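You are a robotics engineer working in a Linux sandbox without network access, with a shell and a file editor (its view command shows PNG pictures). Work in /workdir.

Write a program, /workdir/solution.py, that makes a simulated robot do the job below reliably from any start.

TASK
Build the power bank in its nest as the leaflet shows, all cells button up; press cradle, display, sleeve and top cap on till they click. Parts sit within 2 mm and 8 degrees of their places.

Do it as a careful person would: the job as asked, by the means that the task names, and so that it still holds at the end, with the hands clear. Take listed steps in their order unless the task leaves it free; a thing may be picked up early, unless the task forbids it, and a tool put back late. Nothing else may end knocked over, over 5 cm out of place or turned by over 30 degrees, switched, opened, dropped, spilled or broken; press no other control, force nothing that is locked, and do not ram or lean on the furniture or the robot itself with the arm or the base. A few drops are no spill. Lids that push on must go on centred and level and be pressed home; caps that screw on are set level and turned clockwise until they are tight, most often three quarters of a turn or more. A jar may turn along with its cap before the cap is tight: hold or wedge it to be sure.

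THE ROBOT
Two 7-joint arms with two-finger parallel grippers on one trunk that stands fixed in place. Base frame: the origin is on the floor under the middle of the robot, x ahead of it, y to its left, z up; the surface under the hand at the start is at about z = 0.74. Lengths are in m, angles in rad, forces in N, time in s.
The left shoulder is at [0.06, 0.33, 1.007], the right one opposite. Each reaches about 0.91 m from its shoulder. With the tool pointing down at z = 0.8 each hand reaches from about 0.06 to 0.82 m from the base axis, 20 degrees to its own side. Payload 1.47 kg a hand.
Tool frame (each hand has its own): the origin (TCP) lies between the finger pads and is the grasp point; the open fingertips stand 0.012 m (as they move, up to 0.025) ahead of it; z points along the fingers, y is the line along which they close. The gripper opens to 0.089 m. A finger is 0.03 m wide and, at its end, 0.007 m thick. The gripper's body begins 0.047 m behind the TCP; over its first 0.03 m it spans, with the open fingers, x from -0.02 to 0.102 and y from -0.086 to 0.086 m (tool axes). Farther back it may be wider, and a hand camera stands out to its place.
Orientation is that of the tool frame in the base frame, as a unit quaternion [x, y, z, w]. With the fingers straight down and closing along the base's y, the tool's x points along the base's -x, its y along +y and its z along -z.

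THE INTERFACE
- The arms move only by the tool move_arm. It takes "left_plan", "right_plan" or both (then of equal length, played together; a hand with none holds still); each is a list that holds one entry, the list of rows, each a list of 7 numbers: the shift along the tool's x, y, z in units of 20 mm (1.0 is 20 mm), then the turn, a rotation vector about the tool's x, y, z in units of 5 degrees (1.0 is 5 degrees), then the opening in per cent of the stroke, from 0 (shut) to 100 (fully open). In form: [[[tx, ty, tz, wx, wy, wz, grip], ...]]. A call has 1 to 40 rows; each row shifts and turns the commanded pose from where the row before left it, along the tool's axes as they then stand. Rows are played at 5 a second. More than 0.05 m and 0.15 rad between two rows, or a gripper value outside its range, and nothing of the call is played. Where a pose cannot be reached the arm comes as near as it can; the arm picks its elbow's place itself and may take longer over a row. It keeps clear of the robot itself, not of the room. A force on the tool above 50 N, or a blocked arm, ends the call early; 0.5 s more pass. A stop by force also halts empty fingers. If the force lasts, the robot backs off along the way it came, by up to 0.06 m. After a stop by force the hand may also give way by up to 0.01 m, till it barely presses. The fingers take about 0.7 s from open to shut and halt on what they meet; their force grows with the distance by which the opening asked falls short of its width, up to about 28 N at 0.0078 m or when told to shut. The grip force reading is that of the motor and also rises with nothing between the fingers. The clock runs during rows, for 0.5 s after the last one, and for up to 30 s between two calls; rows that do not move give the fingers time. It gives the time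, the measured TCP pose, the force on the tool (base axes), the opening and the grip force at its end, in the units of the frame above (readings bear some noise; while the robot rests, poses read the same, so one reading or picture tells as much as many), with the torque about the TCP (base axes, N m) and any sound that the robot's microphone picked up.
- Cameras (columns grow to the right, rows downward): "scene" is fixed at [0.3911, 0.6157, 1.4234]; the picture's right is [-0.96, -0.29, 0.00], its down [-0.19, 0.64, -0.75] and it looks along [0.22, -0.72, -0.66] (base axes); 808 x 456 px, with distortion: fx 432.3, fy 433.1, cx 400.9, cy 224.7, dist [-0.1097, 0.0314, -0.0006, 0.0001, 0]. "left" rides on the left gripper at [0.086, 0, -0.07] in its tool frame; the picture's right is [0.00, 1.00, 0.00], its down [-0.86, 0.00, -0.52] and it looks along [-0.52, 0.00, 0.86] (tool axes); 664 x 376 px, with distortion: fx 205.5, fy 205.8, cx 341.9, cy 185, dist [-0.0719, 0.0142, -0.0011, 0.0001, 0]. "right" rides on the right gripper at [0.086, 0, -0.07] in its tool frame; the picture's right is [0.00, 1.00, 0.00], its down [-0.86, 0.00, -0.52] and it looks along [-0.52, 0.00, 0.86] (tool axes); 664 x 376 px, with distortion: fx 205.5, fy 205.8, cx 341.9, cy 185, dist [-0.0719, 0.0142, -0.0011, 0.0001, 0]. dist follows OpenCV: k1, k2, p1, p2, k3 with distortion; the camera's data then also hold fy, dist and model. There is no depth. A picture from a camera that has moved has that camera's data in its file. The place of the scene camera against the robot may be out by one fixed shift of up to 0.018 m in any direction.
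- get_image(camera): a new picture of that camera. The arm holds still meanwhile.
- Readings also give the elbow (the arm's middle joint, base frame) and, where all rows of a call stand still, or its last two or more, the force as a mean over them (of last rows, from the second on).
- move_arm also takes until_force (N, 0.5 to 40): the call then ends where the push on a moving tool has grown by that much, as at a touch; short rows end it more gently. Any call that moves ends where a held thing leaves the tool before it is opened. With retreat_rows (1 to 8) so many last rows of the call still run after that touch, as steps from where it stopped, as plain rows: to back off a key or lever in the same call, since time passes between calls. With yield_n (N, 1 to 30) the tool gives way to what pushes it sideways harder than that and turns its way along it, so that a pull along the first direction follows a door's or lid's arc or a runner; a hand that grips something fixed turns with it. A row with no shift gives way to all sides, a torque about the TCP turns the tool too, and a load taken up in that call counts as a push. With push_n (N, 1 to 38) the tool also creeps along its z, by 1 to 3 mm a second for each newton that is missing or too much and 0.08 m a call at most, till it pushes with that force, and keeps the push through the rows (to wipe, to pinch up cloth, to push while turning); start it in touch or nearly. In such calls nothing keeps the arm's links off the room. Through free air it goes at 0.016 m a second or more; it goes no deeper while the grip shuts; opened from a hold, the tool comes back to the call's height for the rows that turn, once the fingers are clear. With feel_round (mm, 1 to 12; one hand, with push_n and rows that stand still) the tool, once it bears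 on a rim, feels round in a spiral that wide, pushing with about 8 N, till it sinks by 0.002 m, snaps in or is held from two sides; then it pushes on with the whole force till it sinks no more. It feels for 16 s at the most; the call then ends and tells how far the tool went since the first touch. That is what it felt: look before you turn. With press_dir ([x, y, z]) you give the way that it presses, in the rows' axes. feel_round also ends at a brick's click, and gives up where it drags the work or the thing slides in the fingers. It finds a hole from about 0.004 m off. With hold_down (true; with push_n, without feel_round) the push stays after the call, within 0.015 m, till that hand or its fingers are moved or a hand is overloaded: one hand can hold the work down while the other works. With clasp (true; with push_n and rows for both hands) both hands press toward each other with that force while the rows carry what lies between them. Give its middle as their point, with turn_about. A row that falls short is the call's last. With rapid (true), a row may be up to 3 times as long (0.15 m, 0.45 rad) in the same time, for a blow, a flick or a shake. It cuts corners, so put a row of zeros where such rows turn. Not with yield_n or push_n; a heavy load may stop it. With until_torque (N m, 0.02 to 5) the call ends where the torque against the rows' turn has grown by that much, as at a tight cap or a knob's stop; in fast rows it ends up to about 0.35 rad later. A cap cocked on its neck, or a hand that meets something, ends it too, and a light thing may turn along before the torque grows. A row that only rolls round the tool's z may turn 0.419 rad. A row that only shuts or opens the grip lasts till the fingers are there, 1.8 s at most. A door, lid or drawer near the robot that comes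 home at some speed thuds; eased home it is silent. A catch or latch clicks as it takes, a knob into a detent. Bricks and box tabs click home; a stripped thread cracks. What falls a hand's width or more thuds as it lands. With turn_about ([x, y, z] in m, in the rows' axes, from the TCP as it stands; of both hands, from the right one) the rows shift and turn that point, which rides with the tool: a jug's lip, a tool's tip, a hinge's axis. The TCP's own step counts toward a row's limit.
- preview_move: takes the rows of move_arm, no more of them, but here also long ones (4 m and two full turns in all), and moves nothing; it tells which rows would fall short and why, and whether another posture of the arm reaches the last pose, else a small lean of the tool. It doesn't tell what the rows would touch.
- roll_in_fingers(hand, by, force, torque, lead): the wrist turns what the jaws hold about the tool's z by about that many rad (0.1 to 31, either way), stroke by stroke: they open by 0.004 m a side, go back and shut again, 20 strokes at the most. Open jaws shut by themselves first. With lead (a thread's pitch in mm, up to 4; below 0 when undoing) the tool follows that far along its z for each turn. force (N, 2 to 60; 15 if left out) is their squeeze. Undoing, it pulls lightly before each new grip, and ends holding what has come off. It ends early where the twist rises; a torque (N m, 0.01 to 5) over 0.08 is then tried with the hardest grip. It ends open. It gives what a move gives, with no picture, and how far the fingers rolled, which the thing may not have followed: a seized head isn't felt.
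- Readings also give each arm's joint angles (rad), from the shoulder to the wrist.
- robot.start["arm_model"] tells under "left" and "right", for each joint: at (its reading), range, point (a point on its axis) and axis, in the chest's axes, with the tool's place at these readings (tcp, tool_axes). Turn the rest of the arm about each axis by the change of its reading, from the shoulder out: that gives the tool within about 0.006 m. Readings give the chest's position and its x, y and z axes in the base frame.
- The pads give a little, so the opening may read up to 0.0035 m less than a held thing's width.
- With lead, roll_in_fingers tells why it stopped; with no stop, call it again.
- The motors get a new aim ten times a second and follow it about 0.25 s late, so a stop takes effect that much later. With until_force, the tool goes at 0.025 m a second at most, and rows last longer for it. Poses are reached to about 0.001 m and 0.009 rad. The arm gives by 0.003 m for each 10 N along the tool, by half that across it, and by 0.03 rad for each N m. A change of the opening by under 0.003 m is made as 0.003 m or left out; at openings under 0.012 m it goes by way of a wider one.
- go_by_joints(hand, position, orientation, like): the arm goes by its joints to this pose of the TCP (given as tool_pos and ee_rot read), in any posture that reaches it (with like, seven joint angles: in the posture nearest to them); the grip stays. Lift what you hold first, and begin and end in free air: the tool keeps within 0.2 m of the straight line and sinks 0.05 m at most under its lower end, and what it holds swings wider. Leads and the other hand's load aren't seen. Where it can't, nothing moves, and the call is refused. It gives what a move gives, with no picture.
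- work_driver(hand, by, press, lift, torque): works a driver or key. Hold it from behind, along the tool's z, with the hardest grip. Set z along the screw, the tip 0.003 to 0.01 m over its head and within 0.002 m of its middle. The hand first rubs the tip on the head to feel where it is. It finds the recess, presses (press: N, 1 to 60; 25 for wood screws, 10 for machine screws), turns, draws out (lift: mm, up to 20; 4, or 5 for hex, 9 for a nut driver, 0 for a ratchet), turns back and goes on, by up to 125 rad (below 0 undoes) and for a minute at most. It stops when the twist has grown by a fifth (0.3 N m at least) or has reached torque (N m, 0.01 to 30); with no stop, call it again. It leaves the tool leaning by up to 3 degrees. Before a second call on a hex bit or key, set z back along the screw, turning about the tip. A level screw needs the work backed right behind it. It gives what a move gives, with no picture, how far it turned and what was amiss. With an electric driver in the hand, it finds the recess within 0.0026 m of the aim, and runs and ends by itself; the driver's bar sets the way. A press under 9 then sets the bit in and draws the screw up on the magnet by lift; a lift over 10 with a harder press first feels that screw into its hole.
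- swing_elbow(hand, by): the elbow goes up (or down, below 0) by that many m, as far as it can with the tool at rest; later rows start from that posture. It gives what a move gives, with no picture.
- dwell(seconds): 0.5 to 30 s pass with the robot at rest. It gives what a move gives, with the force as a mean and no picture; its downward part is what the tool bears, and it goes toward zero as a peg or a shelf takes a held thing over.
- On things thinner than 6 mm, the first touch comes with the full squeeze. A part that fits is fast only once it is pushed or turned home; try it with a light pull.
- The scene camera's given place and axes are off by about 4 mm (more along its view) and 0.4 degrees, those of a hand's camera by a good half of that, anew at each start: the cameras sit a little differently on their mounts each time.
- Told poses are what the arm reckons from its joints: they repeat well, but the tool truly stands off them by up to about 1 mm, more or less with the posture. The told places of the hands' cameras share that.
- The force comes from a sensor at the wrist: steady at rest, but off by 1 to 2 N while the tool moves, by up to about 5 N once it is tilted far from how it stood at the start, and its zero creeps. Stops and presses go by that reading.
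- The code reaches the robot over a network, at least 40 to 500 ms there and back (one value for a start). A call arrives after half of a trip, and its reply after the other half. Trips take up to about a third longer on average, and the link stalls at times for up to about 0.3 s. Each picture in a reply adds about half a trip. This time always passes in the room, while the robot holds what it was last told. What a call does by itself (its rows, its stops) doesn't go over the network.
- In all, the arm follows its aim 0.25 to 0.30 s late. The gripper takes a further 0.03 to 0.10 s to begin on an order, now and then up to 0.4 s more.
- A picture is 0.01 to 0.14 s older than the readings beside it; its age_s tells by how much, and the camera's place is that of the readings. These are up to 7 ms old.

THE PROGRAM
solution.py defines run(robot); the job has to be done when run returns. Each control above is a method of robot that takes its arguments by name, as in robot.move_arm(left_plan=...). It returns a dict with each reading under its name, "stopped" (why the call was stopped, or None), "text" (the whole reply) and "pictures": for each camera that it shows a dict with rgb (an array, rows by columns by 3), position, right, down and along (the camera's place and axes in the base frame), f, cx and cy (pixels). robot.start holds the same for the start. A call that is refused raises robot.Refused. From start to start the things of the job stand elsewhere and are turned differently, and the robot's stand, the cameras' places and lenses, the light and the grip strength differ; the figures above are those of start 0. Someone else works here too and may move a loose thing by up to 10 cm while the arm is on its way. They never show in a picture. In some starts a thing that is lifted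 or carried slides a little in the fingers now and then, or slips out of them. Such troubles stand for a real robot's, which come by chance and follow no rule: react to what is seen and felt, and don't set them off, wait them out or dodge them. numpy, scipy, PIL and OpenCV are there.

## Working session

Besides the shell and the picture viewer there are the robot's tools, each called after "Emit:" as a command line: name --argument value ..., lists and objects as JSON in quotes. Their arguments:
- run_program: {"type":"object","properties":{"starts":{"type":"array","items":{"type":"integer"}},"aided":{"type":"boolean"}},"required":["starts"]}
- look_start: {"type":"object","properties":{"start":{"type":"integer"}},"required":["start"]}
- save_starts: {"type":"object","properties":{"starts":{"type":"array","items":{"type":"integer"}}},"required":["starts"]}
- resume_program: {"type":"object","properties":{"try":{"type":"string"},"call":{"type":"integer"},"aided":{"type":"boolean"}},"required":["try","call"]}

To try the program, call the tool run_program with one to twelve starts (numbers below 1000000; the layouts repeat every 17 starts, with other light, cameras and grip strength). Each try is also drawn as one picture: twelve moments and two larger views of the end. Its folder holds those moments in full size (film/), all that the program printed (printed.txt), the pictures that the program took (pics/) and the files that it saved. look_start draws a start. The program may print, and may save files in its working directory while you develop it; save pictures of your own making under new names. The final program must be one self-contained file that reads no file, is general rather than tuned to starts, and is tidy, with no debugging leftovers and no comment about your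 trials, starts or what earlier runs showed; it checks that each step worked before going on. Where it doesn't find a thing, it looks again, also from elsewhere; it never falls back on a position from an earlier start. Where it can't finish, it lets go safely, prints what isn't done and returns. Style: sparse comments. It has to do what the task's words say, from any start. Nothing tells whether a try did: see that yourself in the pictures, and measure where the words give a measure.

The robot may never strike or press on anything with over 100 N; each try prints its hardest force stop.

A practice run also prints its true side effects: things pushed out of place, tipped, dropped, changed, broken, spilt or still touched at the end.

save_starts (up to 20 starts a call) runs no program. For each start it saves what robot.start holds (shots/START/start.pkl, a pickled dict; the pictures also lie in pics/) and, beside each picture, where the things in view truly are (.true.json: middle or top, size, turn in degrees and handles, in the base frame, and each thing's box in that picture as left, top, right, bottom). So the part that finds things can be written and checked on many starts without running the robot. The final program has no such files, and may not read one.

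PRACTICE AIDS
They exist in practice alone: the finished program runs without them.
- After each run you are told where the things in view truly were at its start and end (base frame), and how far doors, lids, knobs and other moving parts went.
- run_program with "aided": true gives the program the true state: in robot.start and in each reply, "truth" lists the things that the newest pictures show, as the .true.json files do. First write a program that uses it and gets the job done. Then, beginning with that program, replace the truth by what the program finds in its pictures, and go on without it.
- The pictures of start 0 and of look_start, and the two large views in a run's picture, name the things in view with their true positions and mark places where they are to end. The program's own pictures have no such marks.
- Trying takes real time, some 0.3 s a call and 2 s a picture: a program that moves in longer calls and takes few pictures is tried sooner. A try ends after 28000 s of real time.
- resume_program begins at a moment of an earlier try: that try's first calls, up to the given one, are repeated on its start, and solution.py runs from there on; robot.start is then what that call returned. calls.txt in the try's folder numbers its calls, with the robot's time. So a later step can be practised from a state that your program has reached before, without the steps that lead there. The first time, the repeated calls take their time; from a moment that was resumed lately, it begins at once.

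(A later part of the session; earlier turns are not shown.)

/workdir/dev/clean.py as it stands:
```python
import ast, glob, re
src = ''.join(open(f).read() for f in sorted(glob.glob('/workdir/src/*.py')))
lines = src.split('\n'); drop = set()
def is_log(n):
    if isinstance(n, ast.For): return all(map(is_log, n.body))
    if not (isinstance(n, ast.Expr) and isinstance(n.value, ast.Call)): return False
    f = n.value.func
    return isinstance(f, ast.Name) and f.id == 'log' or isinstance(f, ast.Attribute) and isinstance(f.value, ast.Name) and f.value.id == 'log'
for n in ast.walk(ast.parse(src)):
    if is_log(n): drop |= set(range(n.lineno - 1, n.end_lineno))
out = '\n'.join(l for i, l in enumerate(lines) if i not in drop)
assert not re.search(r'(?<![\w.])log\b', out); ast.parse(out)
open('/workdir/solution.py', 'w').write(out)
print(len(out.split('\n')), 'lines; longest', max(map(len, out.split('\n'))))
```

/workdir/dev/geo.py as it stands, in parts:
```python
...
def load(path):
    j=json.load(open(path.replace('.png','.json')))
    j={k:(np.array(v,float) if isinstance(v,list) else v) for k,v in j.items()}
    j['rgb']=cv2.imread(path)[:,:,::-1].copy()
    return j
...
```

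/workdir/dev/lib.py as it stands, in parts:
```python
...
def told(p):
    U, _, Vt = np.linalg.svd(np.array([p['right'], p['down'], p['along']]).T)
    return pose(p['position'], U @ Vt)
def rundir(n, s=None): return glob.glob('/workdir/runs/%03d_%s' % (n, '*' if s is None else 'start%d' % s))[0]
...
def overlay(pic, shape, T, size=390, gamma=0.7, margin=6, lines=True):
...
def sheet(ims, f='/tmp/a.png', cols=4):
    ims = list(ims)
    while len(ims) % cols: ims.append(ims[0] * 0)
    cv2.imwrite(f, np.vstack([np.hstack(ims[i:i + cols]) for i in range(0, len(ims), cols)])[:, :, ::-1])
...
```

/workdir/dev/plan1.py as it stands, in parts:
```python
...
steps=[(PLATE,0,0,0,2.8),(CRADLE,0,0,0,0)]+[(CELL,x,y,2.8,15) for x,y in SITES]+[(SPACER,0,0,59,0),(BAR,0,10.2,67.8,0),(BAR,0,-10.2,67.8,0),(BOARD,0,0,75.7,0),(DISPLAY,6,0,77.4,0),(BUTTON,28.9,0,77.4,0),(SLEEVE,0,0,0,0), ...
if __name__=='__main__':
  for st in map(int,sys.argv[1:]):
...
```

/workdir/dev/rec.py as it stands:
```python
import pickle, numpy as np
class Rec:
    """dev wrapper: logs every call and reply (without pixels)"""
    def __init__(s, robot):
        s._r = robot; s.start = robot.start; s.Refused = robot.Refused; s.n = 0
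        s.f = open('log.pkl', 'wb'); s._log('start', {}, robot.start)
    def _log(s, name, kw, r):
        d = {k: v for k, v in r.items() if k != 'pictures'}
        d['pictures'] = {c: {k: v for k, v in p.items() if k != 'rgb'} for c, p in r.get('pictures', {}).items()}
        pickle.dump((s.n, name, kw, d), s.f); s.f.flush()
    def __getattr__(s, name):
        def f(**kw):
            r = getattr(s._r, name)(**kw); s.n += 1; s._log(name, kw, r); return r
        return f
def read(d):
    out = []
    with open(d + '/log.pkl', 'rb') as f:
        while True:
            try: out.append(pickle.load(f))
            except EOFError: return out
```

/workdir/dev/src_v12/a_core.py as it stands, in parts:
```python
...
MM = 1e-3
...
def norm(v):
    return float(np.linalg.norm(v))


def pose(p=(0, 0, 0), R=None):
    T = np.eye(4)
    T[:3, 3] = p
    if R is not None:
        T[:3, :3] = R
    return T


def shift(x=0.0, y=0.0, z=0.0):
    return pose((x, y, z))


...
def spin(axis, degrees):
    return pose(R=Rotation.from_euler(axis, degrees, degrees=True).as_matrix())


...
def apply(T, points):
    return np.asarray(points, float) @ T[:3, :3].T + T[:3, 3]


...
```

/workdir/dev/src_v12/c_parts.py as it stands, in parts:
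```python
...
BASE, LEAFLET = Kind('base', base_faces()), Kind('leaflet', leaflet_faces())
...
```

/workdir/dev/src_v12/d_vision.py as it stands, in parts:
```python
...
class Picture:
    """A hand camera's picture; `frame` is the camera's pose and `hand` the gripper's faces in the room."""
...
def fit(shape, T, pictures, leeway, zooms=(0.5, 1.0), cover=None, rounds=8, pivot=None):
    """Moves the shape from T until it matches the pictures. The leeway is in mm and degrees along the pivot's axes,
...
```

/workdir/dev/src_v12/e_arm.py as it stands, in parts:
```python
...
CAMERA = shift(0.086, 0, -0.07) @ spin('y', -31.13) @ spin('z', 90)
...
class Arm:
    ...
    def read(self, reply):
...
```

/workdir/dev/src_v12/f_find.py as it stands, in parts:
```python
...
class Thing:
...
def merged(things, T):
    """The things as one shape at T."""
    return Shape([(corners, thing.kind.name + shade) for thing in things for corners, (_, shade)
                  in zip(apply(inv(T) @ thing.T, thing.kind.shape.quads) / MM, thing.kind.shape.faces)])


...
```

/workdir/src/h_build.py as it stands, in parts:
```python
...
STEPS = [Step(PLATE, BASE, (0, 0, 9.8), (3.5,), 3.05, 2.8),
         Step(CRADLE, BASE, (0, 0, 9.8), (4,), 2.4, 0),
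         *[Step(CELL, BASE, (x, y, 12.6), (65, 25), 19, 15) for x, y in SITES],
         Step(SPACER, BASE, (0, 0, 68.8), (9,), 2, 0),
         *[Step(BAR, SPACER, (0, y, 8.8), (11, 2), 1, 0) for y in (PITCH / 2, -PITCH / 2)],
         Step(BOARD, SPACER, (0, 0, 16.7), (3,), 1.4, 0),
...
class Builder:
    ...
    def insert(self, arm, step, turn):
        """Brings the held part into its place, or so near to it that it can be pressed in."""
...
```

View /workdir/runs/054_start123/film.png

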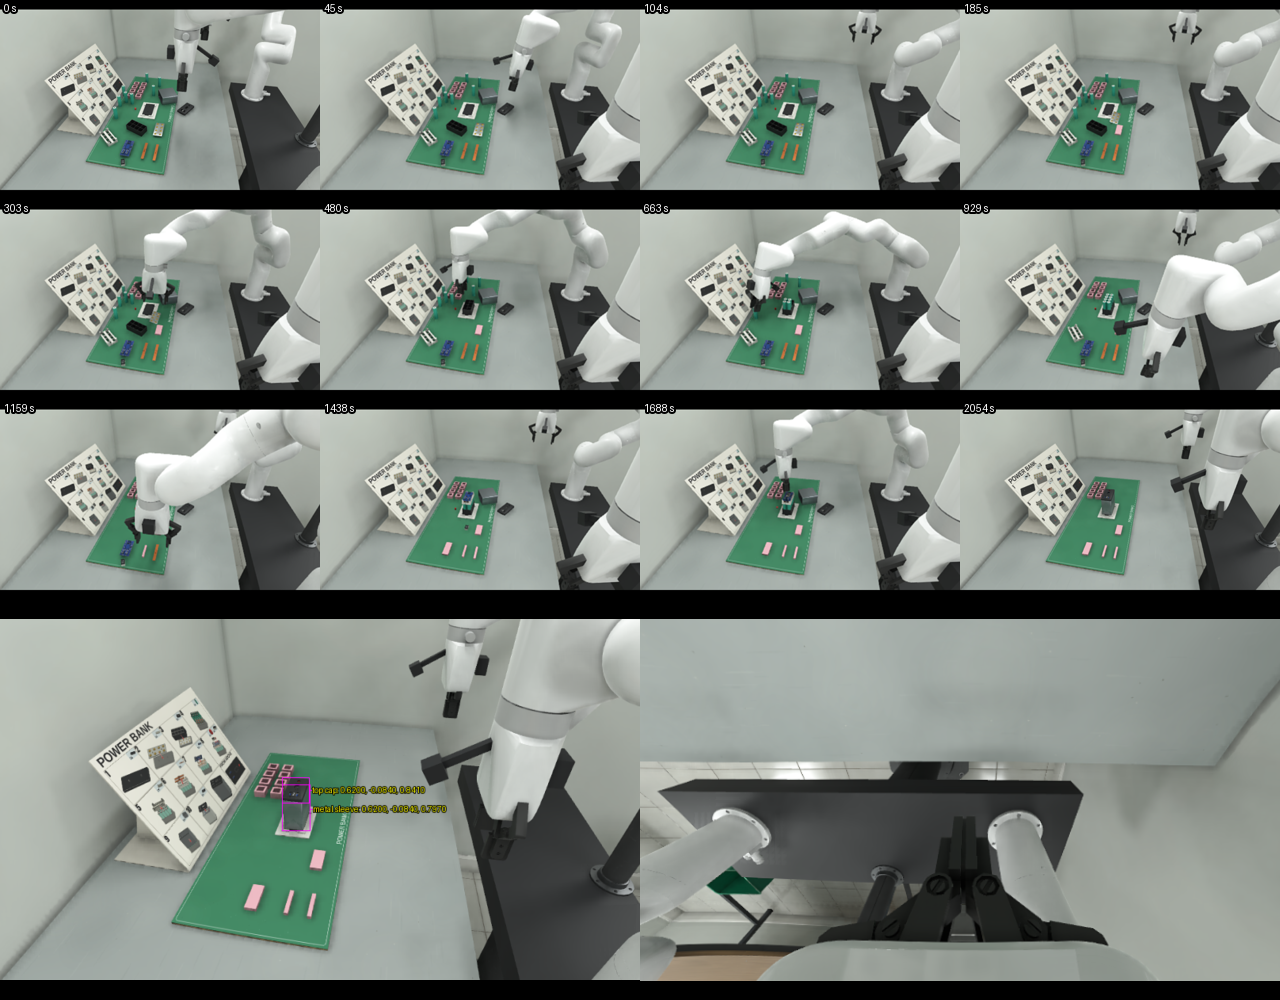

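```bash
cd /workdir; grep -h "set down" runs/04[26]_*/dev.txt runs/053_*/dev.txt | sed -E 's/.*set down \[([^]]*)\].*/\1/' | awk '{d=sqrt($1*$1+$2*$2+$3*$3); b=int(d/3)*3; h[b]++} END {for (k in h) print k, h[k]}' | sort -n; grep "set down" runs/04[26]_*/dev.txt runs/053_*/dev.txt | awk '{s=$0; sub(/.*set down \[/,"",s); sub(/\].*/,"",s); split(s,a," "); d=sqrt(a[1]^2+a[2]^2+a[3]^2); if (d>5) print $0}' | cut -c1-150; python3 - <<'E'
import sys; sys.path.insert(0,'/workdir/dev')
from lib import *
L=read(rundir(54,123))
for c,name,kw,r in L:
    if 860<=c<=864 and name!='get_image': print(c,name,{k:(v if 'plan' not in k else len(v[0])) for k,v in kw.items()},r['stopped'],r['left_tool_pos'],r['left_contact_force'])
E
```

```text
0 41
3 3
15 1
18 1
24 4
27 2
runs/053_start119/dev.txt: 667  1211 set down [-17.58   0.6  -18.13] [-1.5  0.6  0.4]
runs/053_start119/dev.txt: 756  1371 set down [-12.46  -0.28 -13.82] [-1.3  0.9  0.1]
runs/053_start119/dev.txt: 778  1417 set down [-19.41  -0.2  -19.91] [-1.8  1.   0.3]
runs/053_start119/dev.txt: 833  1518 set down [-19.41   0.48 -19.48] [-1.9  1.   0.2]
runs/053_start120/dev.txt: 642  1087 set down [-18.95  -0.49 -18.45] [ 1.1 -1.1 -0.4]
runs/053_start121/dev.txt: 680  1098 set down [-18.95  -0.17 -18.21] [ 1.4 -0.3 -0.1]
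runs/053_start122/dev.txt:1161  2653 set down [-19.1    0.22 -18.95] [ 0.  -1.1 -0.6]
runs/053_start124/dev.txt: 757  1568 set down [13.15 -0.05 -7.97] [-1.  -0.2  1.4]
860 move_arm {'left_plan': 2} None [0.4907, 0.0881, 0.9058] [-0.9, -0.6, 0.1]
862 move_arm {'left_plan': 5} None [0.4906, 0.0878, 0.8088] [-0.5, -1.0, 0.7]
863 move_arm {'left_plan': 16, 'until_force': 2} None [0.4903, 0.0886, 0.7905] [-1.0, -0.1, 0.2]
864 move_arm {'left_plan': 10} None [0.4754, 0.0632, 0.9076] [-0.8, -0.6, -0.1]
```

```bash
cd /workdir; python3 dev/clean.py; python3 -c "import solution" && rm -rf __pycache__; sed -n 1,30p solution.py; grep -n "#" solution.py | cut -c1-140; grep -n "open(\|pickle\|truth\|print(" solution.py
```

```text
2265 lines; longest 120
"""Builds the power bank in its nest: plate, cradle, cells, spacer, bars, board, display, button, sleeve, cap."""
import collections
import contextlib
import functools
import itertools
import re

import cv2
import numpy as np
from numpy.linalg import inv
from scipy import fft
from scipy.optimize import least_squares
from scipy.spatial import cKDTree
from scipy.spatial.transform import Rotation

MM = 1e-3
UP = np.array([0.0, 0.0, 1.0])
UNITS = np.repeat([MM, np.pi / 180], 3)
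STROKE = 0.0888
MAT, STAND = 0.006, 0.008


class Trouble(Exception):
    """A step did not work out."""


# ---------------------------------------------------------------- geometry

def unit(v):
    return np.asarray(v, float) / np.linalg.norm(v)
27:# ---------------------------------------------------------------- geometry
104:# ---------------------------------------------------------------- shapes
105:# A face is (four corners in mm, anticlockwise from outside, name of its shade).
189:# ---------------------------------------------------------------- the parts, in mm
352:# ---------------------------------------------------------------- matching shapes to pictures
355:FINE = 3  # rendered samples along a pixel's side
356:VIVID = (2 * np.eye(3) - 1 / 3).astype(np.float32)  # hue counts twice as much as brightness
551:        # Only a cell's button end is grey, and only the display's face has digits.
555:        # The button is red all over, and nothing else is.
601:# ---------------------------------------------------------------- one arm
604:GIVE = 0.5 * MM  # for each newton
796:# ---------------------------------------------------------------- finding things
1277:# ---------------------------------------------------------------- choosing grasps
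1284:# Where the jaws may close along y (mm): frame, half length, lowest and highest z, width, depth of a good bite, cost.
1285:# The fingertips must reach past the edges of thin parts, hence the lowest z under these.
1604:# ---------------------------------------------------------------- the job
1606:# In mm: the place in the frame of the support, the heights above it at which the part meets a rim, the height under
1607:# which it is surely in, and the height from which it may be let slide home.
1620:# Places (x, y to the hand's own side) and pitches from which each hand looks over the table, in two rounds.
1641:    # ---- moving about
1696:    # ---- looking
1835:        if kind.small and not flat and 0.15 < norm(turn) < 0.3:  # so small a thing's lean is not seen well
1920:    # ---- handling
2153:    # ---- the steps
2252:                print(f'{trouble}; looking again')
2262:            print(f'stopped: {error!r}')
2264:    print('not done: ' + ', '.join(left) if left else 'the power bank is built')
```

Emit:
run_program --starts '[125,126,127,128,129,130,131,132,133,134,135,136]' --aided false

```text
start 125: the program ran to its end; ended at 878 s after 503 calls; force stops 0; side effects: none; picture: runs/055_start125/film.png
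truly, at the start (base frame, m): contact plate middle [0.495, 0.195, 0.755], turned -90.0 degrees; lithium cell middle [0.698, 0.216, 0.778], turned -67.0 degrees; lithium cell middle [0.715, 0.063, 0.778], turned -131.0 degrees; lithium cell middle [0.59, -0.033, 0.778], turned 87.0 degrees; lithium cell middle [0.614, -0.232, 0.778], turned -30.0 degrees; lithium cell middle [0.677, 0.022, 0.778], turned 168.0 degrees; lithium cell middle [0.723, -0.009, 0.778], turned -115.0 degrees; lithium cell middle [0.578, -0.08, 0.778], turned 116.0 degrees; lithium cell middle [0.658, -0.255, 0.778], turned 108.0 degrees; cell spacer middle [0.651, 0.136, 0.756], turned 93.0 degrees; contact bar middle [0.485, 0.32, 0.758], turned -90.0 degrees; contact bar middle [0.53, 0.32, 0.758], turned -90.0 degrees; charging board middle [0.6, 0.32, 0.76], turned -90.0 degrees; cell cradle middle [0.57, 0.195, 0.76], turned -90.0 degrees; charge display middle [0.651, 0.319, 0.751], turned -166.0 degrees; metal sleeve middle [0.445, 0.039, 0.769], turned 170.0 degrees
truly, at the end (base frame, m): lithium cell middle [0.559, 0.035, 0.791], turned 46.0 degrees; lithium cell middle [0.58, 0.034, 0.791], turned 138.0 degrees; cell spacer middle [0.57, 0.065, 0.825], turned 90.0 degrees; charging board middle [0.57, 0.065, 0.837], turned -90.0 degrees; cell cradle middle [0.57, 0.065, 0.77], turned -90.0 degrees; metal sleeve middle [0.57, 0.065, 0.797], turned 90.0 degrees; top cap middle [0.57, 0.065, 0.841], turned -90.0 degrees; power bank base middle [0.57, 0.065, 0.755], turned -90.0 degrees; green work board middle [0.59, 0.065, 0.752], turned -90.0 degrees
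the contact bar slipped out of the fingers; looking again
the power bank is built

start 126: the program ran to its end; ended at 770 s after 486 calls; force stops 0; side effects: none; picture: runs/055_start126/film.png
truly, at the start (base frame, m): contact plate middle [0.495, 0.195, 0.755], turned -90.0 degrees; lithium cell middle [0.682, 0.147, 0.778], turned -170.0 degrees; lithium cell middle [0.608, -0.038, 0.778], turned 54.0 degrees; lithium cell middle [0.589, -0.134, 0.778], turned 159.0 degrees; lithium cell middle [0.584, -0.18, 0.778], turned 116.0 degrees; lithium cell middle [0.7, 0.183, 0.778], turned 116.0 degrees; lithium cell middle [0.737, -0.041, 0.778], turned -132.0 degrees; lithium cell middle [0.619, -0.009, 0.778], turned 18.0 degrees; lithium cell middle [0.719, -0.256, 0.778], turned 4.0 degrees; cell spacer middle [0.613, 0.215, 0.756], turned -32.0 degrees; contact bar middle [0.485, 0.32, 0.758], turned -90.0 degrees; contact bar middle [0.53, 0.32, 0.758], turned -90.0 degrees; charging board middle [0.6, 0.32, 0.76], turned -90.0 degrees; power button cap middle [0.617, 0.107, 0.751], turned -55.0 degrees; cell cradle middle [0.696, 0.073, 0.76], turned 7.0 degrees; charge display middle [0.641, 0.4, 0.751], turned -166.0 degrees
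truly, at the end (base frame, m): charging board middle [0.57, 0.066, 0.837], turned -91.0 degrees; power button cap middle [0.57, 0.037, 0.838], turned -119.0 degrees; charge display middle [0.57, 0.06, 0.838], turned 89.0 degrees; metal sleeve middle [0.57, 0.065, 0.797], turned 89.0 degrees; top cap middle [0.57, 0.065, 0.841], turned -91.0 degrees; power bank base middle [0.57, 0.065, 0.755], turned -90.0 degrees; green work board middle [0.59, 0.065, 0.752], turned -90.0 degrees
the power bank is built

start 127: the program ran to its end; ended at 830 s after 517 calls; force stops 0; side effects: none; picture: runs/055_start127/film.png
truly, at the start (base frame, m): contact plate middle [0.545, 0.095, 0.755], turned -90.0 degrees; lithium cell middle [0.786, -0.137, 0.778], turned 116.0 degrees; lithium cell middle [0.789, -0.183, 0.778], turned -142.0 degrees; lithium cell middle [0.644, -0.201, 0.778], turned -144.0 degrees; lithium cell middle [0.7, -0.261, 0.778], turned -90.0 degrees; lithium cell middle [0.632, -0.158, 0.778], turned 171.0 degrees; lithium cell middle [0.709, -0.096, 0.778], turned 75.0 degrees; lithium cell middle [0.775, -0.038, 0.778], turned -56.0 degrees; lithium cell middle [0.663, -0.362, 0.778], turned 7.0 degrees; cell spacer middle [0.738, 0.039, 0.756], turned 45.0 degrees; contact bar middle [0.535, 0.22, 0.758], turned -90.0 degrees; contact bar middle [0.58, 0.22, 0.758], turned -90.0 degrees; charging board middle [0.65, 0.22, 0.76], turned -90.0 degrees; power button cap middle [0.646, -0.103, 0.751], turned -88.0 degrees; cell cradle middle [0.644, 0.074, 0.76], turned 70.0 degrees; charge display middle [0.759, 0.29, 0.751], turned 44.0 degrees
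truly, at the end (base frame, m): lithium cell middle [0.609, -0.066, 0.791], turned -135.0 degrees; lithium cell middle [0.63, -0.066, 0.791], turned 45.0 degrees; cell spacer middle [0.62, -0.035, 0.825], turned 90.0 degrees; charging board middle [0.62, -0.035, 0.837], turned -90.0 degrees; cell cradle middle [0.62, -0.035, 0.77], turned 90.0 degrees; charge display middle [0.62, -0.041, 0.838], turned 90.0 degrees; metal sleeve middle [0.62, -0.035, 0.797], turned 90.0 degrees; top cap middle [0.62, -0.035, 0.841], turned -89.0 degrees
the cell slipped out of the fingers; looking again
the power bank is built

start 128: the program ran to its end; ended at 1065 s after 601 calls; force stops 0; side effects: none; picture: runs/055_start128/film.png
truly, at the start (base frame, m): contact plate middle [0.495, 0.095, 0.755], turned -90.0 degrees; lithium cell middle [0.602, -0.176, 0.778], turned 123.0 degrees; lithium cell middle [0.566, -0.253, 0.778], turned -76.0 degrees; lithium cell middle [0.654, -0.034, 0.778], turned 113.0 degrees; lithium cell middle [0.596, -0.291, 0.778], turned 165.0 degrees; lithium cell middle [0.717, 0.073, 0.778], turned 141.0 degrees; lithium cell middle [0.626, -0.246, 0.778], turned -157.0 degrees; lithium cell middle [0.7, -0.027, 0.778], turned -41.0 degrees; lithium cell middle [0.706, -0.338, 0.778], turned -69.0 degrees; cell spacer middle [0.654, 0.077, 0.756], turned 101.0 degrees; contact bar middle [0.485, 0.22, 0.758], turned -90.0 degrees; contact bar middle [0.53, 0.22, 0.758], turned -90.0 degrees; charging board middle [0.6, 0.22, 0.76], turned -90.0 degrees; power button cap middle [0.657, 0.0, 0.751], turned 58.0 degrees; cell cradle middle [0.549, 0.117, 0.76], turned -90.0 degrees; charge display middle [0.565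, 0.31, 0.749], turned -136.0 degrees
truly, at the end (base frame, m): charging board middle [0.569, -0.035, 0.837], turned -90.0 degrees; power button cap middle [0.57, -0.064, 0.838], turned 62.0 degrees; charge display middle [0.569, -0.041, 0.838], turned -90.0 degrees; metal sleeve middle [0.57, -0.035, 0.797], turned 91.0 degrees; top cap middle [0.57, -0.035, 0.841], turned -89.0 degrees; power bank base middle [0.57, -0.035, 0.755], turned -90.0 degrees
the display slipped out of the fingers; looking again
the display slipped out of the fingers; looking again
the top cap is not home; looking again
the power bank is built

start 129: the program ran to its end; ended at 1410 s after 765 calls; force stops 0; side effects: none; picture: runs/055_start129/film.png
truly, at the start (base frame, m): contact plate middle [0.495, 0.145, 0.755], turned -90.0 degrees; lithium cell middle [0.673, -0.21, 0.781], turned 20.0 degrees; lithium cell middle [0.605, -0.117, 0.778], turned 24.0 degrees; lithium cell middle [0.731, -0.098, 0.778], turned 130.0 degrees; lithium cell middle [0.731, -0.28, 0.778], turned -61.0 degrees; lithium cell middle [0.643, 0.057, 0.778], turned -56.0 degrees; lithium cell middle [0.573, -0.195, 0.778], turned 29.0 degrees; lithium cell middle [0.732, -0.183, 0.778], turned -69.0 degrees; lithium cell middle [0.559, -0.28, 0.778], turned 131.0 degrees; cell spacer middle [0.703, 0.177, 0.756], turned 147.0 degrees; contact bar middle [0.485, 0.27, 0.758], turned -90.0 degrees; contact bar middle [0.53, 0.27, 0.758], turned -90.0 degrees; charging board middle [0.6, 0.27, 0.76], turned -90.0 degrees; power button cap middle [0.642, -0.019, 0.751], turned -10.0 degrees; cell cradle middle [0.572, 0.166, 0.76], turned 47.0 degrees; charge display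 middle [0.597, 0.354, 0.751], turned -142.0 degrees
truly, at the end (base frame, m): charging board middle [0.568, 0.014, 0.837], turned -91.0 degrees; power button cap middle [0.568, -0.015, 0.838], turned -91.0 degrees; charge display middle [0.567, 0.008, 0.838], turned 89.0 degrees; metal sleeve middle [0.567, 0.014, 0.797], turned 89.0 degrees; top cap middle [0.567, 0.014, 0.841], turned -91.0 degrees; power bank base middle [0.567, 0.014, 0.755], turned -91.0 degrees
the cell slipped out of the fingers; looking again
the cell slipped out of the fingers; looking again
the cell slipped out of the fingers; looking again
the sleeve was missed; looking again
the power bank is built

start 130: the program ran to its end; ended at 856 s after 491 calls; force stops 0; side effects: none; picture: runs/055_start130/film.png
truly, at the start (base frame, m): contact plate middle [0.495, 0.095, 0.755], turned -90.0 degrees; lithium cell middle [0.698, -0.074, 0.778], turned -65.0 degrees; lithium cell middle [0.67, -0.027, 0.778], turned 118.0 degrees; lithium cell middle [0.564, -0.251, 0.778], turned -117.0 degrees; lithium cell middle [0.642, -0.335, 0.778], turned 79.0 degrees; lithium cell middle [0.692, 0.016, 0.778], turned 20.0 degrees; lithium cell middle [0.643, -0.07, 0.778], turned -130.0 degrees; lithium cell middle [0.717, -0.03, 0.778], turned -160.0 degrees; lithium cell middle [0.606, -0.32, 0.778], turned -101.0 degrees; cell spacer middle [0.69, 0.087, 0.756], turned 170.0 degrees; contact bar middle [0.485, 0.22, 0.758], turned -90.0 degrees; contact bar middle [0.53, 0.22, 0.758], turned -90.0 degrees; charging board middle [0.6, 0.22, 0.76], turned -90.0 degrees; cell cradle middle [0.589, 0.123, 0.76], turned 108.0 degrees; charge display middle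 [0.704, 0.222, 0.751], turned 148.0 degrees; metal sleeve middle [0.445, -0.032, 0.769], turned -15.0 degrees
truly, at the end (base frame, m): charging board middle [0.57, -0.035, 0.837], turned -90.0 degrees; charge display middle [0.57, -0.041, 0.838], turned 90.0 degrees; metal sleeve middle [0.57, -0.035, 0.797], turned 90.0 degrees; top cap middle [0.57, -0.035, 0.841], turned -89.0 degrees
the power bank is built

start 131: the program ran to its end; ended at 907 s after 462 calls; force stops 0; side effects: none; picture: runs/055_start131/film.png
truly, at the start (base frame, m): contact plate middle [0.495, 0.145, 0.755], turned -90.0 degrees; lithium cell middle [0.556, -0.083, 0.778], turned -123.0 degrees; lithium cell middle [0.762, -0.024, 0.77], turned -13.0 degrees; lithium cell middle [0.574, -0.139, 0.778], turned 155.0 degrees; lithium cell middle [0.687, -0.26, 0.778], turned 178.0 degrees; lithium cell middle [0.688, 0.074, 0.778], turned -128.0 degrees; lithium cell middle [0.638, -0.04, 0.778], turned 47.0 degrees; lithium cell middle [0.738, 0.045, 0.778], turned -179.0 degrees; lithium cell middle [0.598, -0.268, 0.778], turned -55.0 degrees; cell spacer middle [0.701, 0.184, 0.756], turned -36.0 degrees; contact bar middle [0.485, 0.27, 0.758], turned -90.0 degrees; contact bar middle [0.53, 0.27, 0.758], turned -90.0 degrees; charging board middle [0.6, 0.27, 0.76], turned -90.0 degrees; power button cap middle [0.649, 0.071, 0.751], turned 156.0 degrees; cell cradle middle [0.57, 0.145, 0.76], turned -90.0 degrees; charge display middle [0.655, 0.281, 0.751], turned -173.0 degrees
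truly, at the end (base frame, m): contact plate middle [0.571, 0.015, 0.757], turned -90.0 degrees; lithium cell middle [0.56, 0.046, 0.791], turned 67.0 degrees; cell spacer middle [0.57, 0.016, 0.825], turned -91.0 degrees; contact bar middle [0.56, 0.016, 0.828], turned -91.0 degrees; charging board middle [0.57, 0.015, 0.837], turned -90.0 degrees; power button cap middle [0.57, -0.014, 0.838], turned 61.0 degrees; cell cradle middle [0.57, 0.015, 0.77], turned -90.0 degrees; charge display middle [0.57, 0.009, 0.838], turned 90.0 degrees; metal sleeve middle [0.57, 0.015, 0.797], turned 90.0 degrees; top cap middle [0.57, 0.015, 0.841], turned -90.0 degrees; power bank base middle [0.57, 0.015, 0.755], turned -90.0 degrees
the power bank is built

start 132: the program ran to its end; ended at 854 s after 460 calls; force stops 0; side effects: none; picture: runs/055_start132/film.png
truly, at the start (base frame, m): contact plate middle [0.545, 0.045, 0.755], turned -90.0 degrees; lithium cell middle [0.626, -0.19, 0.778], turned 23.0 degrees; lithium cell middle [0.64, -0.249, 0.778], turned -82.0 degrees; lithium cell middle [0.759, -0.131, 0.778], turned 54.0 degrees; lithium cell middle [0.643, -0.392, 0.778], turned -3.0 degrees; lithium cell middle [0.707, -0.073, 0.778], turned -50.0 degrees; lithium cell middle [0.66, -0.301, 0.778], turned -15.0 degrees; lithium cell middle [0.716, -0.017, 0.778], turned 75.0 degrees; lithium cell middle [0.783, -0.321, 0.778], turned -123.0 degrees; cell spacer middle [0.744, 0.064, 0.756], turned -115.0 degrees; contact bar middle [0.535, 0.17, 0.758], turned -90.0 degrees; contact bar middle [0.58, 0.17, 0.758], turned -90.0 degrees; charging board middle [0.65, 0.17, 0.76], turned -90.0 degrees; cell cradle middle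 [0.644, 0.072, 0.76], turned -101.0 degrees; charge display middle [0.727, 0.233, 0.751], turned -86.0 degrees; metal sleeve middle [0.457, -0.186, 0.767], turned 85.0 degrees
truly, at the end (base frame, m): cell spacer middle [0.62, -0.085, 0.825], turned -89.0 degrees; charging board middle [0.62, -0.085, 0.837], turned -89.0 degrees; cell cradle middle [0.62, -0.085, 0.77], turned -89.0 degrees; charge display middle [0.62, -0.091, 0.838], turned -89.0 degrees; metal sleeve middle [0.62, -0.085, 0.797], turned 91.0 degrees; top cap middle [0.62, -0.085, 0.841], turned -89.0 degrees
the power bank is built

start 133: the program ran to its end; ended at 1140 s after 588 calls; force stops 0; side effects: none; picture: runs/055_start133/film.png
truly, at the start (base frame, m): contact plate middle [0.495, 0.095, 0.755], turned -90.0 degrees; lithium cell middle [0.734, 0.079, 0.778], turned -127.0 degrees; lithium cell middle [0.725, -0.051, 0.778], turned 130.0 degrees; lithium cell middle [0.58, -0.126, 0.778], turned 54.0 degrees; lithium cell middle [0.7, -0.343, 0.778], turned -163.0 degrees; lithium cell middle [0.622, -0.258, 0.778], turned -154.0 degrees; lithium cell middle [0.718, -0.104, 0.778], turned 72.0 degrees; lithium cell middle [0.636, 0.022, 0.778], turned -157.0 degrees; lithium cell middle [0.754, -0.324, 0.772], turned 111.0 degrees; cell spacer middle [0.634, -0.055, 0.756], turned 89.0 degrees; contact bar middle [0.485, 0.22, 0.758], turned -90.0 degrees; contact bar middle [0.53, 0.22, 0.758], turned -90.0 degrees; charging board middle [0.6, 0.22, 0.76], turned -90.0 degrees; cell cradle middle [0.57, 0.095, 0.76], turned -90.0 degrees; charge display middle [0.579, 0.302, 0.751], turned -42.0 degrees; metal sleeve middle [0.455,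 -0.175, 0.769], turned 88.0 degrees
truly, at the end (base frame, m): lithium cell middle [0.58, -0.065, 0.791], turned 0.0 degrees; lithium cell middle [0.56, -0.065, 0.791], turned 136.0 degrees; cell spacer middle [0.57, -0.035, 0.825], turned 90.0 degrees; charging board middle [0.57, -0.035, 0.837], turned -90.0 degrees; cell cradle middle [0.57, -0.035, 0.77], turned -90.0 degrees; charge display middle [0.57, -0.041, 0.838], turned -89.0 degrees; metal sleeve middle [0.57, -0.035, 0.797], turned 90.0 degrees; top cap middle [0.57, -0.035, 0.841], turned -90.0 degrees; power bank base middle [0.57, -0.035, 0.755], turned -90.0 degrees
the contact plate slipped out of the fingers; looking again
the cell slipped out of the fingers; looking again
the power bank is built

start 134: the program ran to its end; ended at 800 s after 484 calls; force stops 0; side effects: none; picture: runs/055_start134/film.png
truly, at the start (base frame, m): contact plate middle [0.495, 0.195, 0.755], turned -90.0 degrees; lithium cell middle [0.554, -0.087, 0.778], turned 111.0 degrees; lithium cell middle [0.692, 0.014, 0.778], turned 92.0 degrees; lithium cell middle [0.562, -0.051, 0.778], turned 162.0 degrees; lithium cell middle [0.739, -0.176, 0.778], turned -146.0 degrees; lithium cell middle [0.59, -0.089, 0.778], turned 86.0 degrees; lithium cell middle [0.731, -0.029, 0.778], turned 20.0 degrees; lithium cell middle [0.629, 0.1, 0.778], turned 104.0 degrees; lithium cell middle [0.647, -0.199, 0.778], turned -46.0 degrees; cell spacer middle [0.712, 0.144, 0.756], turned -71.0 degrees; contact bar middle [0.485, 0.32, 0.758], turned -90.0 degrees; contact bar middle [0.53, 0.32, 0.758], turned -90.0 degrees; charging board middle [0.6, 0.32, 0.76], turned -90.0 degrees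; cell cradle middle [0.57, 0.195, 0.76], turned -90.0 degrees; charge display middle [0.72, 0.367, 0.751], turned 115.0 degrees; metal sleeve middle [0.477, 0.017, 0.769], turned -164.0 degrees
truly, at the end (base frame, m): charging board middle [0.57, 0.065, 0.837], turned -91.0 degrees; power button cap middle [0.57, 0.037, 0.838], turned 22.0 degrees; charge display middle [0.57, 0.059, 0.838], turned 90.0 degrees; metal sleeve middle [0.57, 0.065, 0.797], turned 89.0 degrees; top cap middle [0.57, 0.065, 0.841], turned -91.0 degrees; power bank base middle [0.57, 0.065, 0.755], turned -90.0 degrees; green work board middle [0.59, 0.065, 0.752], turned -90.0 degrees
the power bank is built

start 135: the program ran to its end; ended at 785 s after 437 calls; force stops 0; side effects: none; picture: runs/055_start135/film.png
truly, at the start (base frame, m): contact plate middle [0.545, 0.195, 0.755], turned -90.0 degrees; lithium cell middle [0.746, 0.195, 0.778], turned -103.0 degrees; lithium cell middle [0.625, -0.087, 0.778], turned -12.0 degrees; lithium cell middle [0.778, 0.019, 0.778], turned -60.0 degrees; lithium cell middle [0.765, -0.252, 0.778], turned 154.0 degrees; lithium cell middle [0.731, 0.01, 0.778], turned -119.0 degrees; lithium cell middle [0.783, 0.107, 0.778], turned 99.0 degrees; lithium cell middle [0.615, -0.009, 0.778], turned -135.0 degrees; lithium cell middle [0.685, -0.257, 0.778], turned -172.0 degrees; cell spacer middle [0.709, 0.097, 0.756], turned 156.0 degrees; contact bar middle [0.535, 0.32, 0.758], turned -90.0 degrees; contact bar middle [0.58, 0.32, 0.758], turned -90.0 degrees; charging board middle [0.65, 0.32, 0.76], turned -90.0 degrees; power button cap middle [0.66, 0.19, 0.751], turned 173.0 degrees; cell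 cradle middle [0.62, 0.195, 0.76], turned -90.0 degrees; charge display middle [0.707, 0.4, 0.751], turned -37.0 degrees
truly, at the end (base frame, m): charging board middle [0.62, 0.066, 0.837], turned -90.0 degrees; power button cap middle [0.62, 0.037, 0.838], turned 11.0 degrees; charge display middle [0.62, 0.06, 0.838], turned -90.0 degrees; metal sleeve middle [0.62, 0.065, 0.797], turned 90.0 degrees; top cap middle [0.62, 0.065, 0.841], turned -90.0 degrees
the power bank is built

start 136: the program ran to its end; ended at 813 s after 499 calls; force stops 0; side effects: none; picture: runs/055_start136/film.png
truly, at the start (base frame, m): contact plate middle [0.545, 0.095, 0.755], turned -90.0 degrees; lithium cell middle [0.636, -0.116, 0.778], turned -35.0 degrees; lithium cell middle [0.765, -0.083, 0.778], turned 90.0 degrees; lithium cell middle [0.702, -0.06, 0.778], turned 75.0 degrees; lithium cell middle [0.727, -0.321, 0.778], turned -96.0 degrees; lithium cell middle [0.611, -0.195, 0.778], turned 100.0 degrees; lithium cell middle [0.675, -0.224, 0.778], turned -164.0 degrees; lithium cell middle [0.777, -0.048, 0.778], turned -34.0 degrees; lithium cell middle [0.688, -0.343, 0.778], turned 12.0 degrees; cell spacer middle [0.702, 0.056, 0.756], turned 105.0 degrees; contact bar middle [0.535, 0.22, 0.758], turned -90.0 degrees; contact bar middle [0.58, 0.22, 0.758], turned -90.0 degrees; charging board middle [0.65, 0.22, 0.76], turned -90.0 degrees; power button cap middle [0.786, 0.185, 0.751], turned -137.0 degrees; cell cradle middle [0.62, 0.095, 0.76], turned -90.0 degrees; charge display middle [0.626, 0.318, 0.745], turned 22.0 degrees
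truly, at the end (base frame, m): cell cradle middle [0.62, -0.035, 0.77], turned -90.0 degrees; metal sleeve middle [0.62, -0.035, 0.797], turned 90.0 degrees; top cap middle [0.62, -0.035, 0.841], turned -90.0 degrees
the display slipped out of the fingers; looking again
the power bank is built
```

```bash
cd /workdir; cp solution.py dev/clean_v12.py; ls runs/055_start129; ls runs/055_start129/pics | wc -l; ls runs/055_start129/pics | sed -n 100,106p; cat runs/055_start129/pics/$(ls runs/055_start129/pics | grep json | sed -n 60p); cat runs/055_start129/printed.txt; sed -n 1,60p src/d_vision.py
```

```text
calls.txt
film
film.png
pics
printed.txt
solution.py
384
200_right.png
203_right.json
203_right.png
205_right.json
205_right.png
215_right.json
215_right.png
{"position": [0.4917, 0.2996, 1.0036], "right": [0.0011, -1.0, -0.0011], "down": [-0.9326, -0.0015, 0.3608], "along": [-0.3608, 0.0007, -0.9326], "f": 205.5, "cx": 341.9, "cy": 185.0, "fy": 205.8, "dist": [-0.0719, 0.0142, -0.0011, 0.0001, 0], "model": "radial", "age_s": 0.047}the cell slipped out of the fingers; looking again
the cell slipped out of the fingers; looking again
the cell slipped out of the fingers; looking again
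the sleeve was missed; looking again
the power bank is built


# ---------------------------------------------------------------- matching shapes to pictures

GAMMA = 2.2
FINE = 3  # rendered samples along a pixel's side
VIVID = (2 * np.eye(3) - 1 / 3).astype(np.float32)  # hue counts twice as much as brightness


def blur(image, sigma):
    return cv2.GaussianBlur(image, (0, 0), sigma).reshape(image.shape)


def grow(mask, pixels):
    return cv2.dilate(mask.astype(np.uint8), cv2.getStructuringElement(cv2.MORPH_ELLIPSE, (2 * pixels + 1,) * 2)) > 0


def rasterize(quads, focal, cx, cy, width, height):
    """Index of the nearest quad (or -1) and its inverse depth per pixel; quads are in the camera's frame."""
    normal = np.cross(quads[:, 2] - quads[:, 0], quads[:, 3] - quads[:, 1])
    offset = (normal * quads[:, 0]).sum(1)
    shown = np.flatnonzero((offset < -1e-13) & (quads[:, :, 2].min(1) > 0.01))
    quads, plane = quads[shown], normal[shown] / offset[shown, None]
    u = quads[..., 0] / quads[..., 2] * focal + cx
    v = quads[..., 1] / quads[..., 2] * focal + cy
    top = np.ceil(v.min(1)).clip(0, height).astype(int)
    count = np.ceil(v.max(1)).clip(0, height).astype(int) - top
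    face = np.repeat(np.arange(len(shown)), count)
    row = np.arange(count.sum()) + np.repeat(top - np.cumsum(count) + count, count)
    u0, v0, u1, v1 = u[face], v[face], np.roll(u, 1, 1)[face], np.roll(v, 1, 1)[face]
    cut = (v0 <= row[:, None]) != (v1 <= row[:, None])
    x = u0 + (row[:, None] - v0) * (u1 - u0) / np.where(cut, v1 - v0, 1)
    left = np.ceil(np.where(cut, x, np.inf).min(1).clip(0, width)).astype(int)
    length = (np.ceil(np.where(cut, x, -np.inf).max(1).clip(0, width)).astype(int) - left).clip(0)
    plane = plane[face] * 2.0 ** 30
    slope = (plane[:, 0] / focal).astype(np.int64) << 16
    first = (plane[:, 0] * (left - cx) / focal + plane[:, 1] * (row - cy) / focal + plane[:, 2]).astype(np.int64)
    start = np.cumsum(length) - length
    run = np.arange(length.sum())
    keys = np.repeat((first << 16) + shown[face] + 1 - slope * start, length) + np.repeat(slope, length) * run
    nearest = np.zeros(width * height, np.int64)
    np.maximum.at(nearest, run + np.repeat(row * width + left - start, length), keys)
    nearest = nearest.reshape(height, width)
    return (nearest & 0xFFFF).astype(np.int32) - 1, nearest.astype(np.float32) * 2.0 ** -46


def hand_quads(tool, opening):
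    return apply(tool, Shape(finger_faces(opening) + linkage_faces(opening)).quads)


class Picture:
    """A hand camera's picture; `frame` is the camera's pose and `hand` the gripper's faces in the room."""

    def __init__(self, data, tool, mount, opening):
        self.light = 255 * (np.asarray(data['rgb'], np.float32) / 255) ** GAMMA
        self.focal = np.array([data['f'], data.get('fy', data['f'])])
        self.centre = np.array([data['cx'], data['cy']]) - 0.5
        self.dist = data.get('dist', np.zeros(5))
        self.tool, self.frame, self.opening = tool, tool @ mount, opening
        self.hand = hand_quads(tool, opening)
```

```bash
cd /workdir; nproc; grep -n "def merged" -A10 src/*.py; grep -n "^def fit" -A6 src/d_vision.py; grep -n "def rawpic" -A8 dev/*.py; cat > dev/audit.py <<'E'
import sys; sys.path.insert(0,'/workdir/dev')
from lib import *
import multiprocessing
def stack(x,y,n):
    S=[Thing(BASE,shift(x,y,0.746)@spin('z',-90))]
    for st in STEPS[:n]:
        sup,=(t for t in S if t.kind is st.support); S.append(Thing(st.kind,sup.T@pose(np.multiply(st.place,MM))))
    return S
def one(a):
    n,s,x,y=a; d=rundir(n,s); P=[]
    for f in sorted(glob.glob(d+'/pics/*.json'),key=lambda f:int(os.path.basename(f).split('_')[0])):
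        j=json.load(open(f))
        if 'scene' in f: continue
        F=told(j); v=apply(inv(F),np.array([x,y,.83]))
        if norm(v)<.2 and v[2]>.7*norm(v) and np.hypot(F[0,3]-x,F[1,3]-y)<.1:
            j['rgb']=cv2.imread(f[:-4]+'png')[:,:,::-1]; p=Picture(j,F@inv(CAMERA),CAMERA,.03); p.f=f; P.append(p)
    out=[]; i0=0
    for k,lo in ((1,1),(10,3),(13,11),(16,14)):
        S=stack(x,y,k); T=S[0].T; sh=merged(S[lo:],T)
        cand=P[i0:i0+{1:8,10:50,13:22,16:28}[k]]
        ms=[fit(sh,T,[p],(2,2,2,0,0,1),rounds=3) for p in cand]
        i=int(np.argmax([m.score for m in ms])); i0+=i
        im=np.ascontiguousarray(overlay(cand[i],sh,ms[i].T,size=260,lines=False))
        cv2.putText(im,'%d %s %.2f'%(s,os.path.basename(cand[i].f)[:-5],ms[i].score),(2,12),0,.45,(255,255,0),1); out.append(im)
    return out
if __name__=='__main__':
    n=int(sys.argv[1]); A=[(n,*[t(v) for t,v in zip((int,float,float),a.split(','))]) for a in sys.argv[2:]]
    R=multiprocessing.Pool(4).map(one,A,1)
    for k in range(0,len(R),6): sheet([r[j] for j in range(4) for r in R[k:k+6]],'/tmp/audit%d.png'%(k//6),cols=len(R[k:k+6]))
E
time python3 dev/audit.py 55 125,.57,.065 126,.57,.065 127,.62,-.035 128,.57,-.035 129,.568,.014 130,.57,-.035 131,.57,.015 132,.62,-.085 133,.57,-.035 134,.57,.065 135,.62,.065 136,.62,-.035
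```

```text
2
src/f_find.py:68:def merged(things, T):
src/f_find.py-69-    """The things as one shape at T."""
src/f_find.py-70-    return Shape([(corners, thing.kind.name + shade) for thing in things for corners, (_, shade)
src/f_find.py-71-                  in zip(apply(inv(T) @ thing.T, thing.kind.shape.quads) / MM, thing.kind.shape.faces)])
src/f_find.py-72-
src/f_find.py-73-
src/f_find.py-74-def balanced(picture):
src/f_find.py-75-    light = blur(picture.light, 0.7)
src/f_find.py-76-    green = (light[..., 1] > 2 * light[..., 0]) & (light[..., 1] > 1.3 * light[..., 2])
src/f_find.py-77-    if green.mean() > 0.04:
src/f_find.py-78-        return light * np.float32([0.137, 0.55, 0.31]) / np.median(light[green], 0)
226:def fit(shape, T, pictures, leeway, zooms=(0.5, 1.0), cover=None, rounds=8, pivot=None):
227-    """Moves the shape from T until it matches the pictures. The leeway is in mm and degrees along the pivot's axes,
228-    or else along the room's axes at the shape's middle."""
229-    M = inv(pose(apply(T, shape.middle)) if pivot is None else pivot) @ T
230-    lever = np.block([[M[:3, :3], np.cross(M[:3, 3], M[:3, :3].T).T], [np.zeros((3, 3)), M[:3, :3]]])
231-    lever /= (np.maximum(leeway, 1e-3) * UNITS)[:, None]
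232-    stiffness, start, results = lever.T @ lever, T, []
dev/cal1.py:4:def rawpic(s, mount=CAMERA):
dev/cal1.py-5-    C=told(s[2]); tool=pose(s[3][:3,3], C[:3,:3]@CAMERA[:3,:3].T)
dev/cal1.py-6-    p=Picture(s[2], tool@mount); p.tool=tool; p.opening=s[4][s[1]+'_opening']; return p
dev/cal1.py-7-def log6(T): return np.r_[T[:3,3], rotvec(T)]
dev/cal1.py-8-def root(H, noise):
dev/cal1.py-9-    w,V=np.linalg.eigh(np.linalg.inv(np.linalg.inv(H+np.eye(6))+np.diag((noise*U6)**2)))
dev/cal1.py-10-    return (V*np.sqrt(w.clip(0))).T
dev/cal1.py-11-from scipy.optimize import least_squares
dev/cal1.py-12-for st in map(int,sys.argv[1:]):
--
dev/cal2.py:3:def rawpic(s, mount=CAMERA):
dev/cal2.py-4-    C=told(s[2]); tool=pose(s[3][:3,3], C[:3,:3]@CAMERA[:3,:3].T)
dev/cal2.py-5-    p=Picture(s[2], tool@mount); p.tool=tool; p.opening=s[4][s[1]+'_opening']; return p
dev/cal2.py-6-for st,hand in ((8,'right'),(7,'right'),(6,'left'),(2,'left'),(5,'right')):
dev/cal2.py-7-    S=shots(6,st)
dev/cal2.py-8-    for g in (1.0,1.5,2.2):
dev/cal2.py-9-        out=[]
dev/cal2.py-10-        for s in [s for s in S if s[1]==hand][3:]:
dev/cal2.py-11-            p=rawpic(s); p.rgb=(160*(p.rgb/160)**g).astype(np.float32)
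--
dev/lib.py:74:def rawpic(s, mount=CAMERA):
dev/lib.py-75-    C = told(s[2]); tool = pose(s[3][:3, 3], C[:3, :3] @ CAMERA[:3, :3].T)
dev/lib.py-76-    return Picture(s[2], tool, mount, s[4][s[1] + '_opening'])
dev/lib.py-77-def log6(T): return np.r_[T[:3, 3], rotvec(T)]
dev/lib.py-78-def fingercal(ss):
dev/lib.py-79-    out = []
dev/lib.py-80-    for s in ss:
dev/lib.py-81-        p = rawpic(s); p.hand = apply(p.tool, Shape(linkage_faces(p.opening)).quads)
dev/lib.py-82-        m = fit(Shape(finger_faces(p.opening)), p.tool, [p], (4, 4, 4, .02, .02, .2)); out.append(log6(inv(m.T) @ p.tool))
real	0m52.594s
user	1m41.859s
sys	0m1.079s
```

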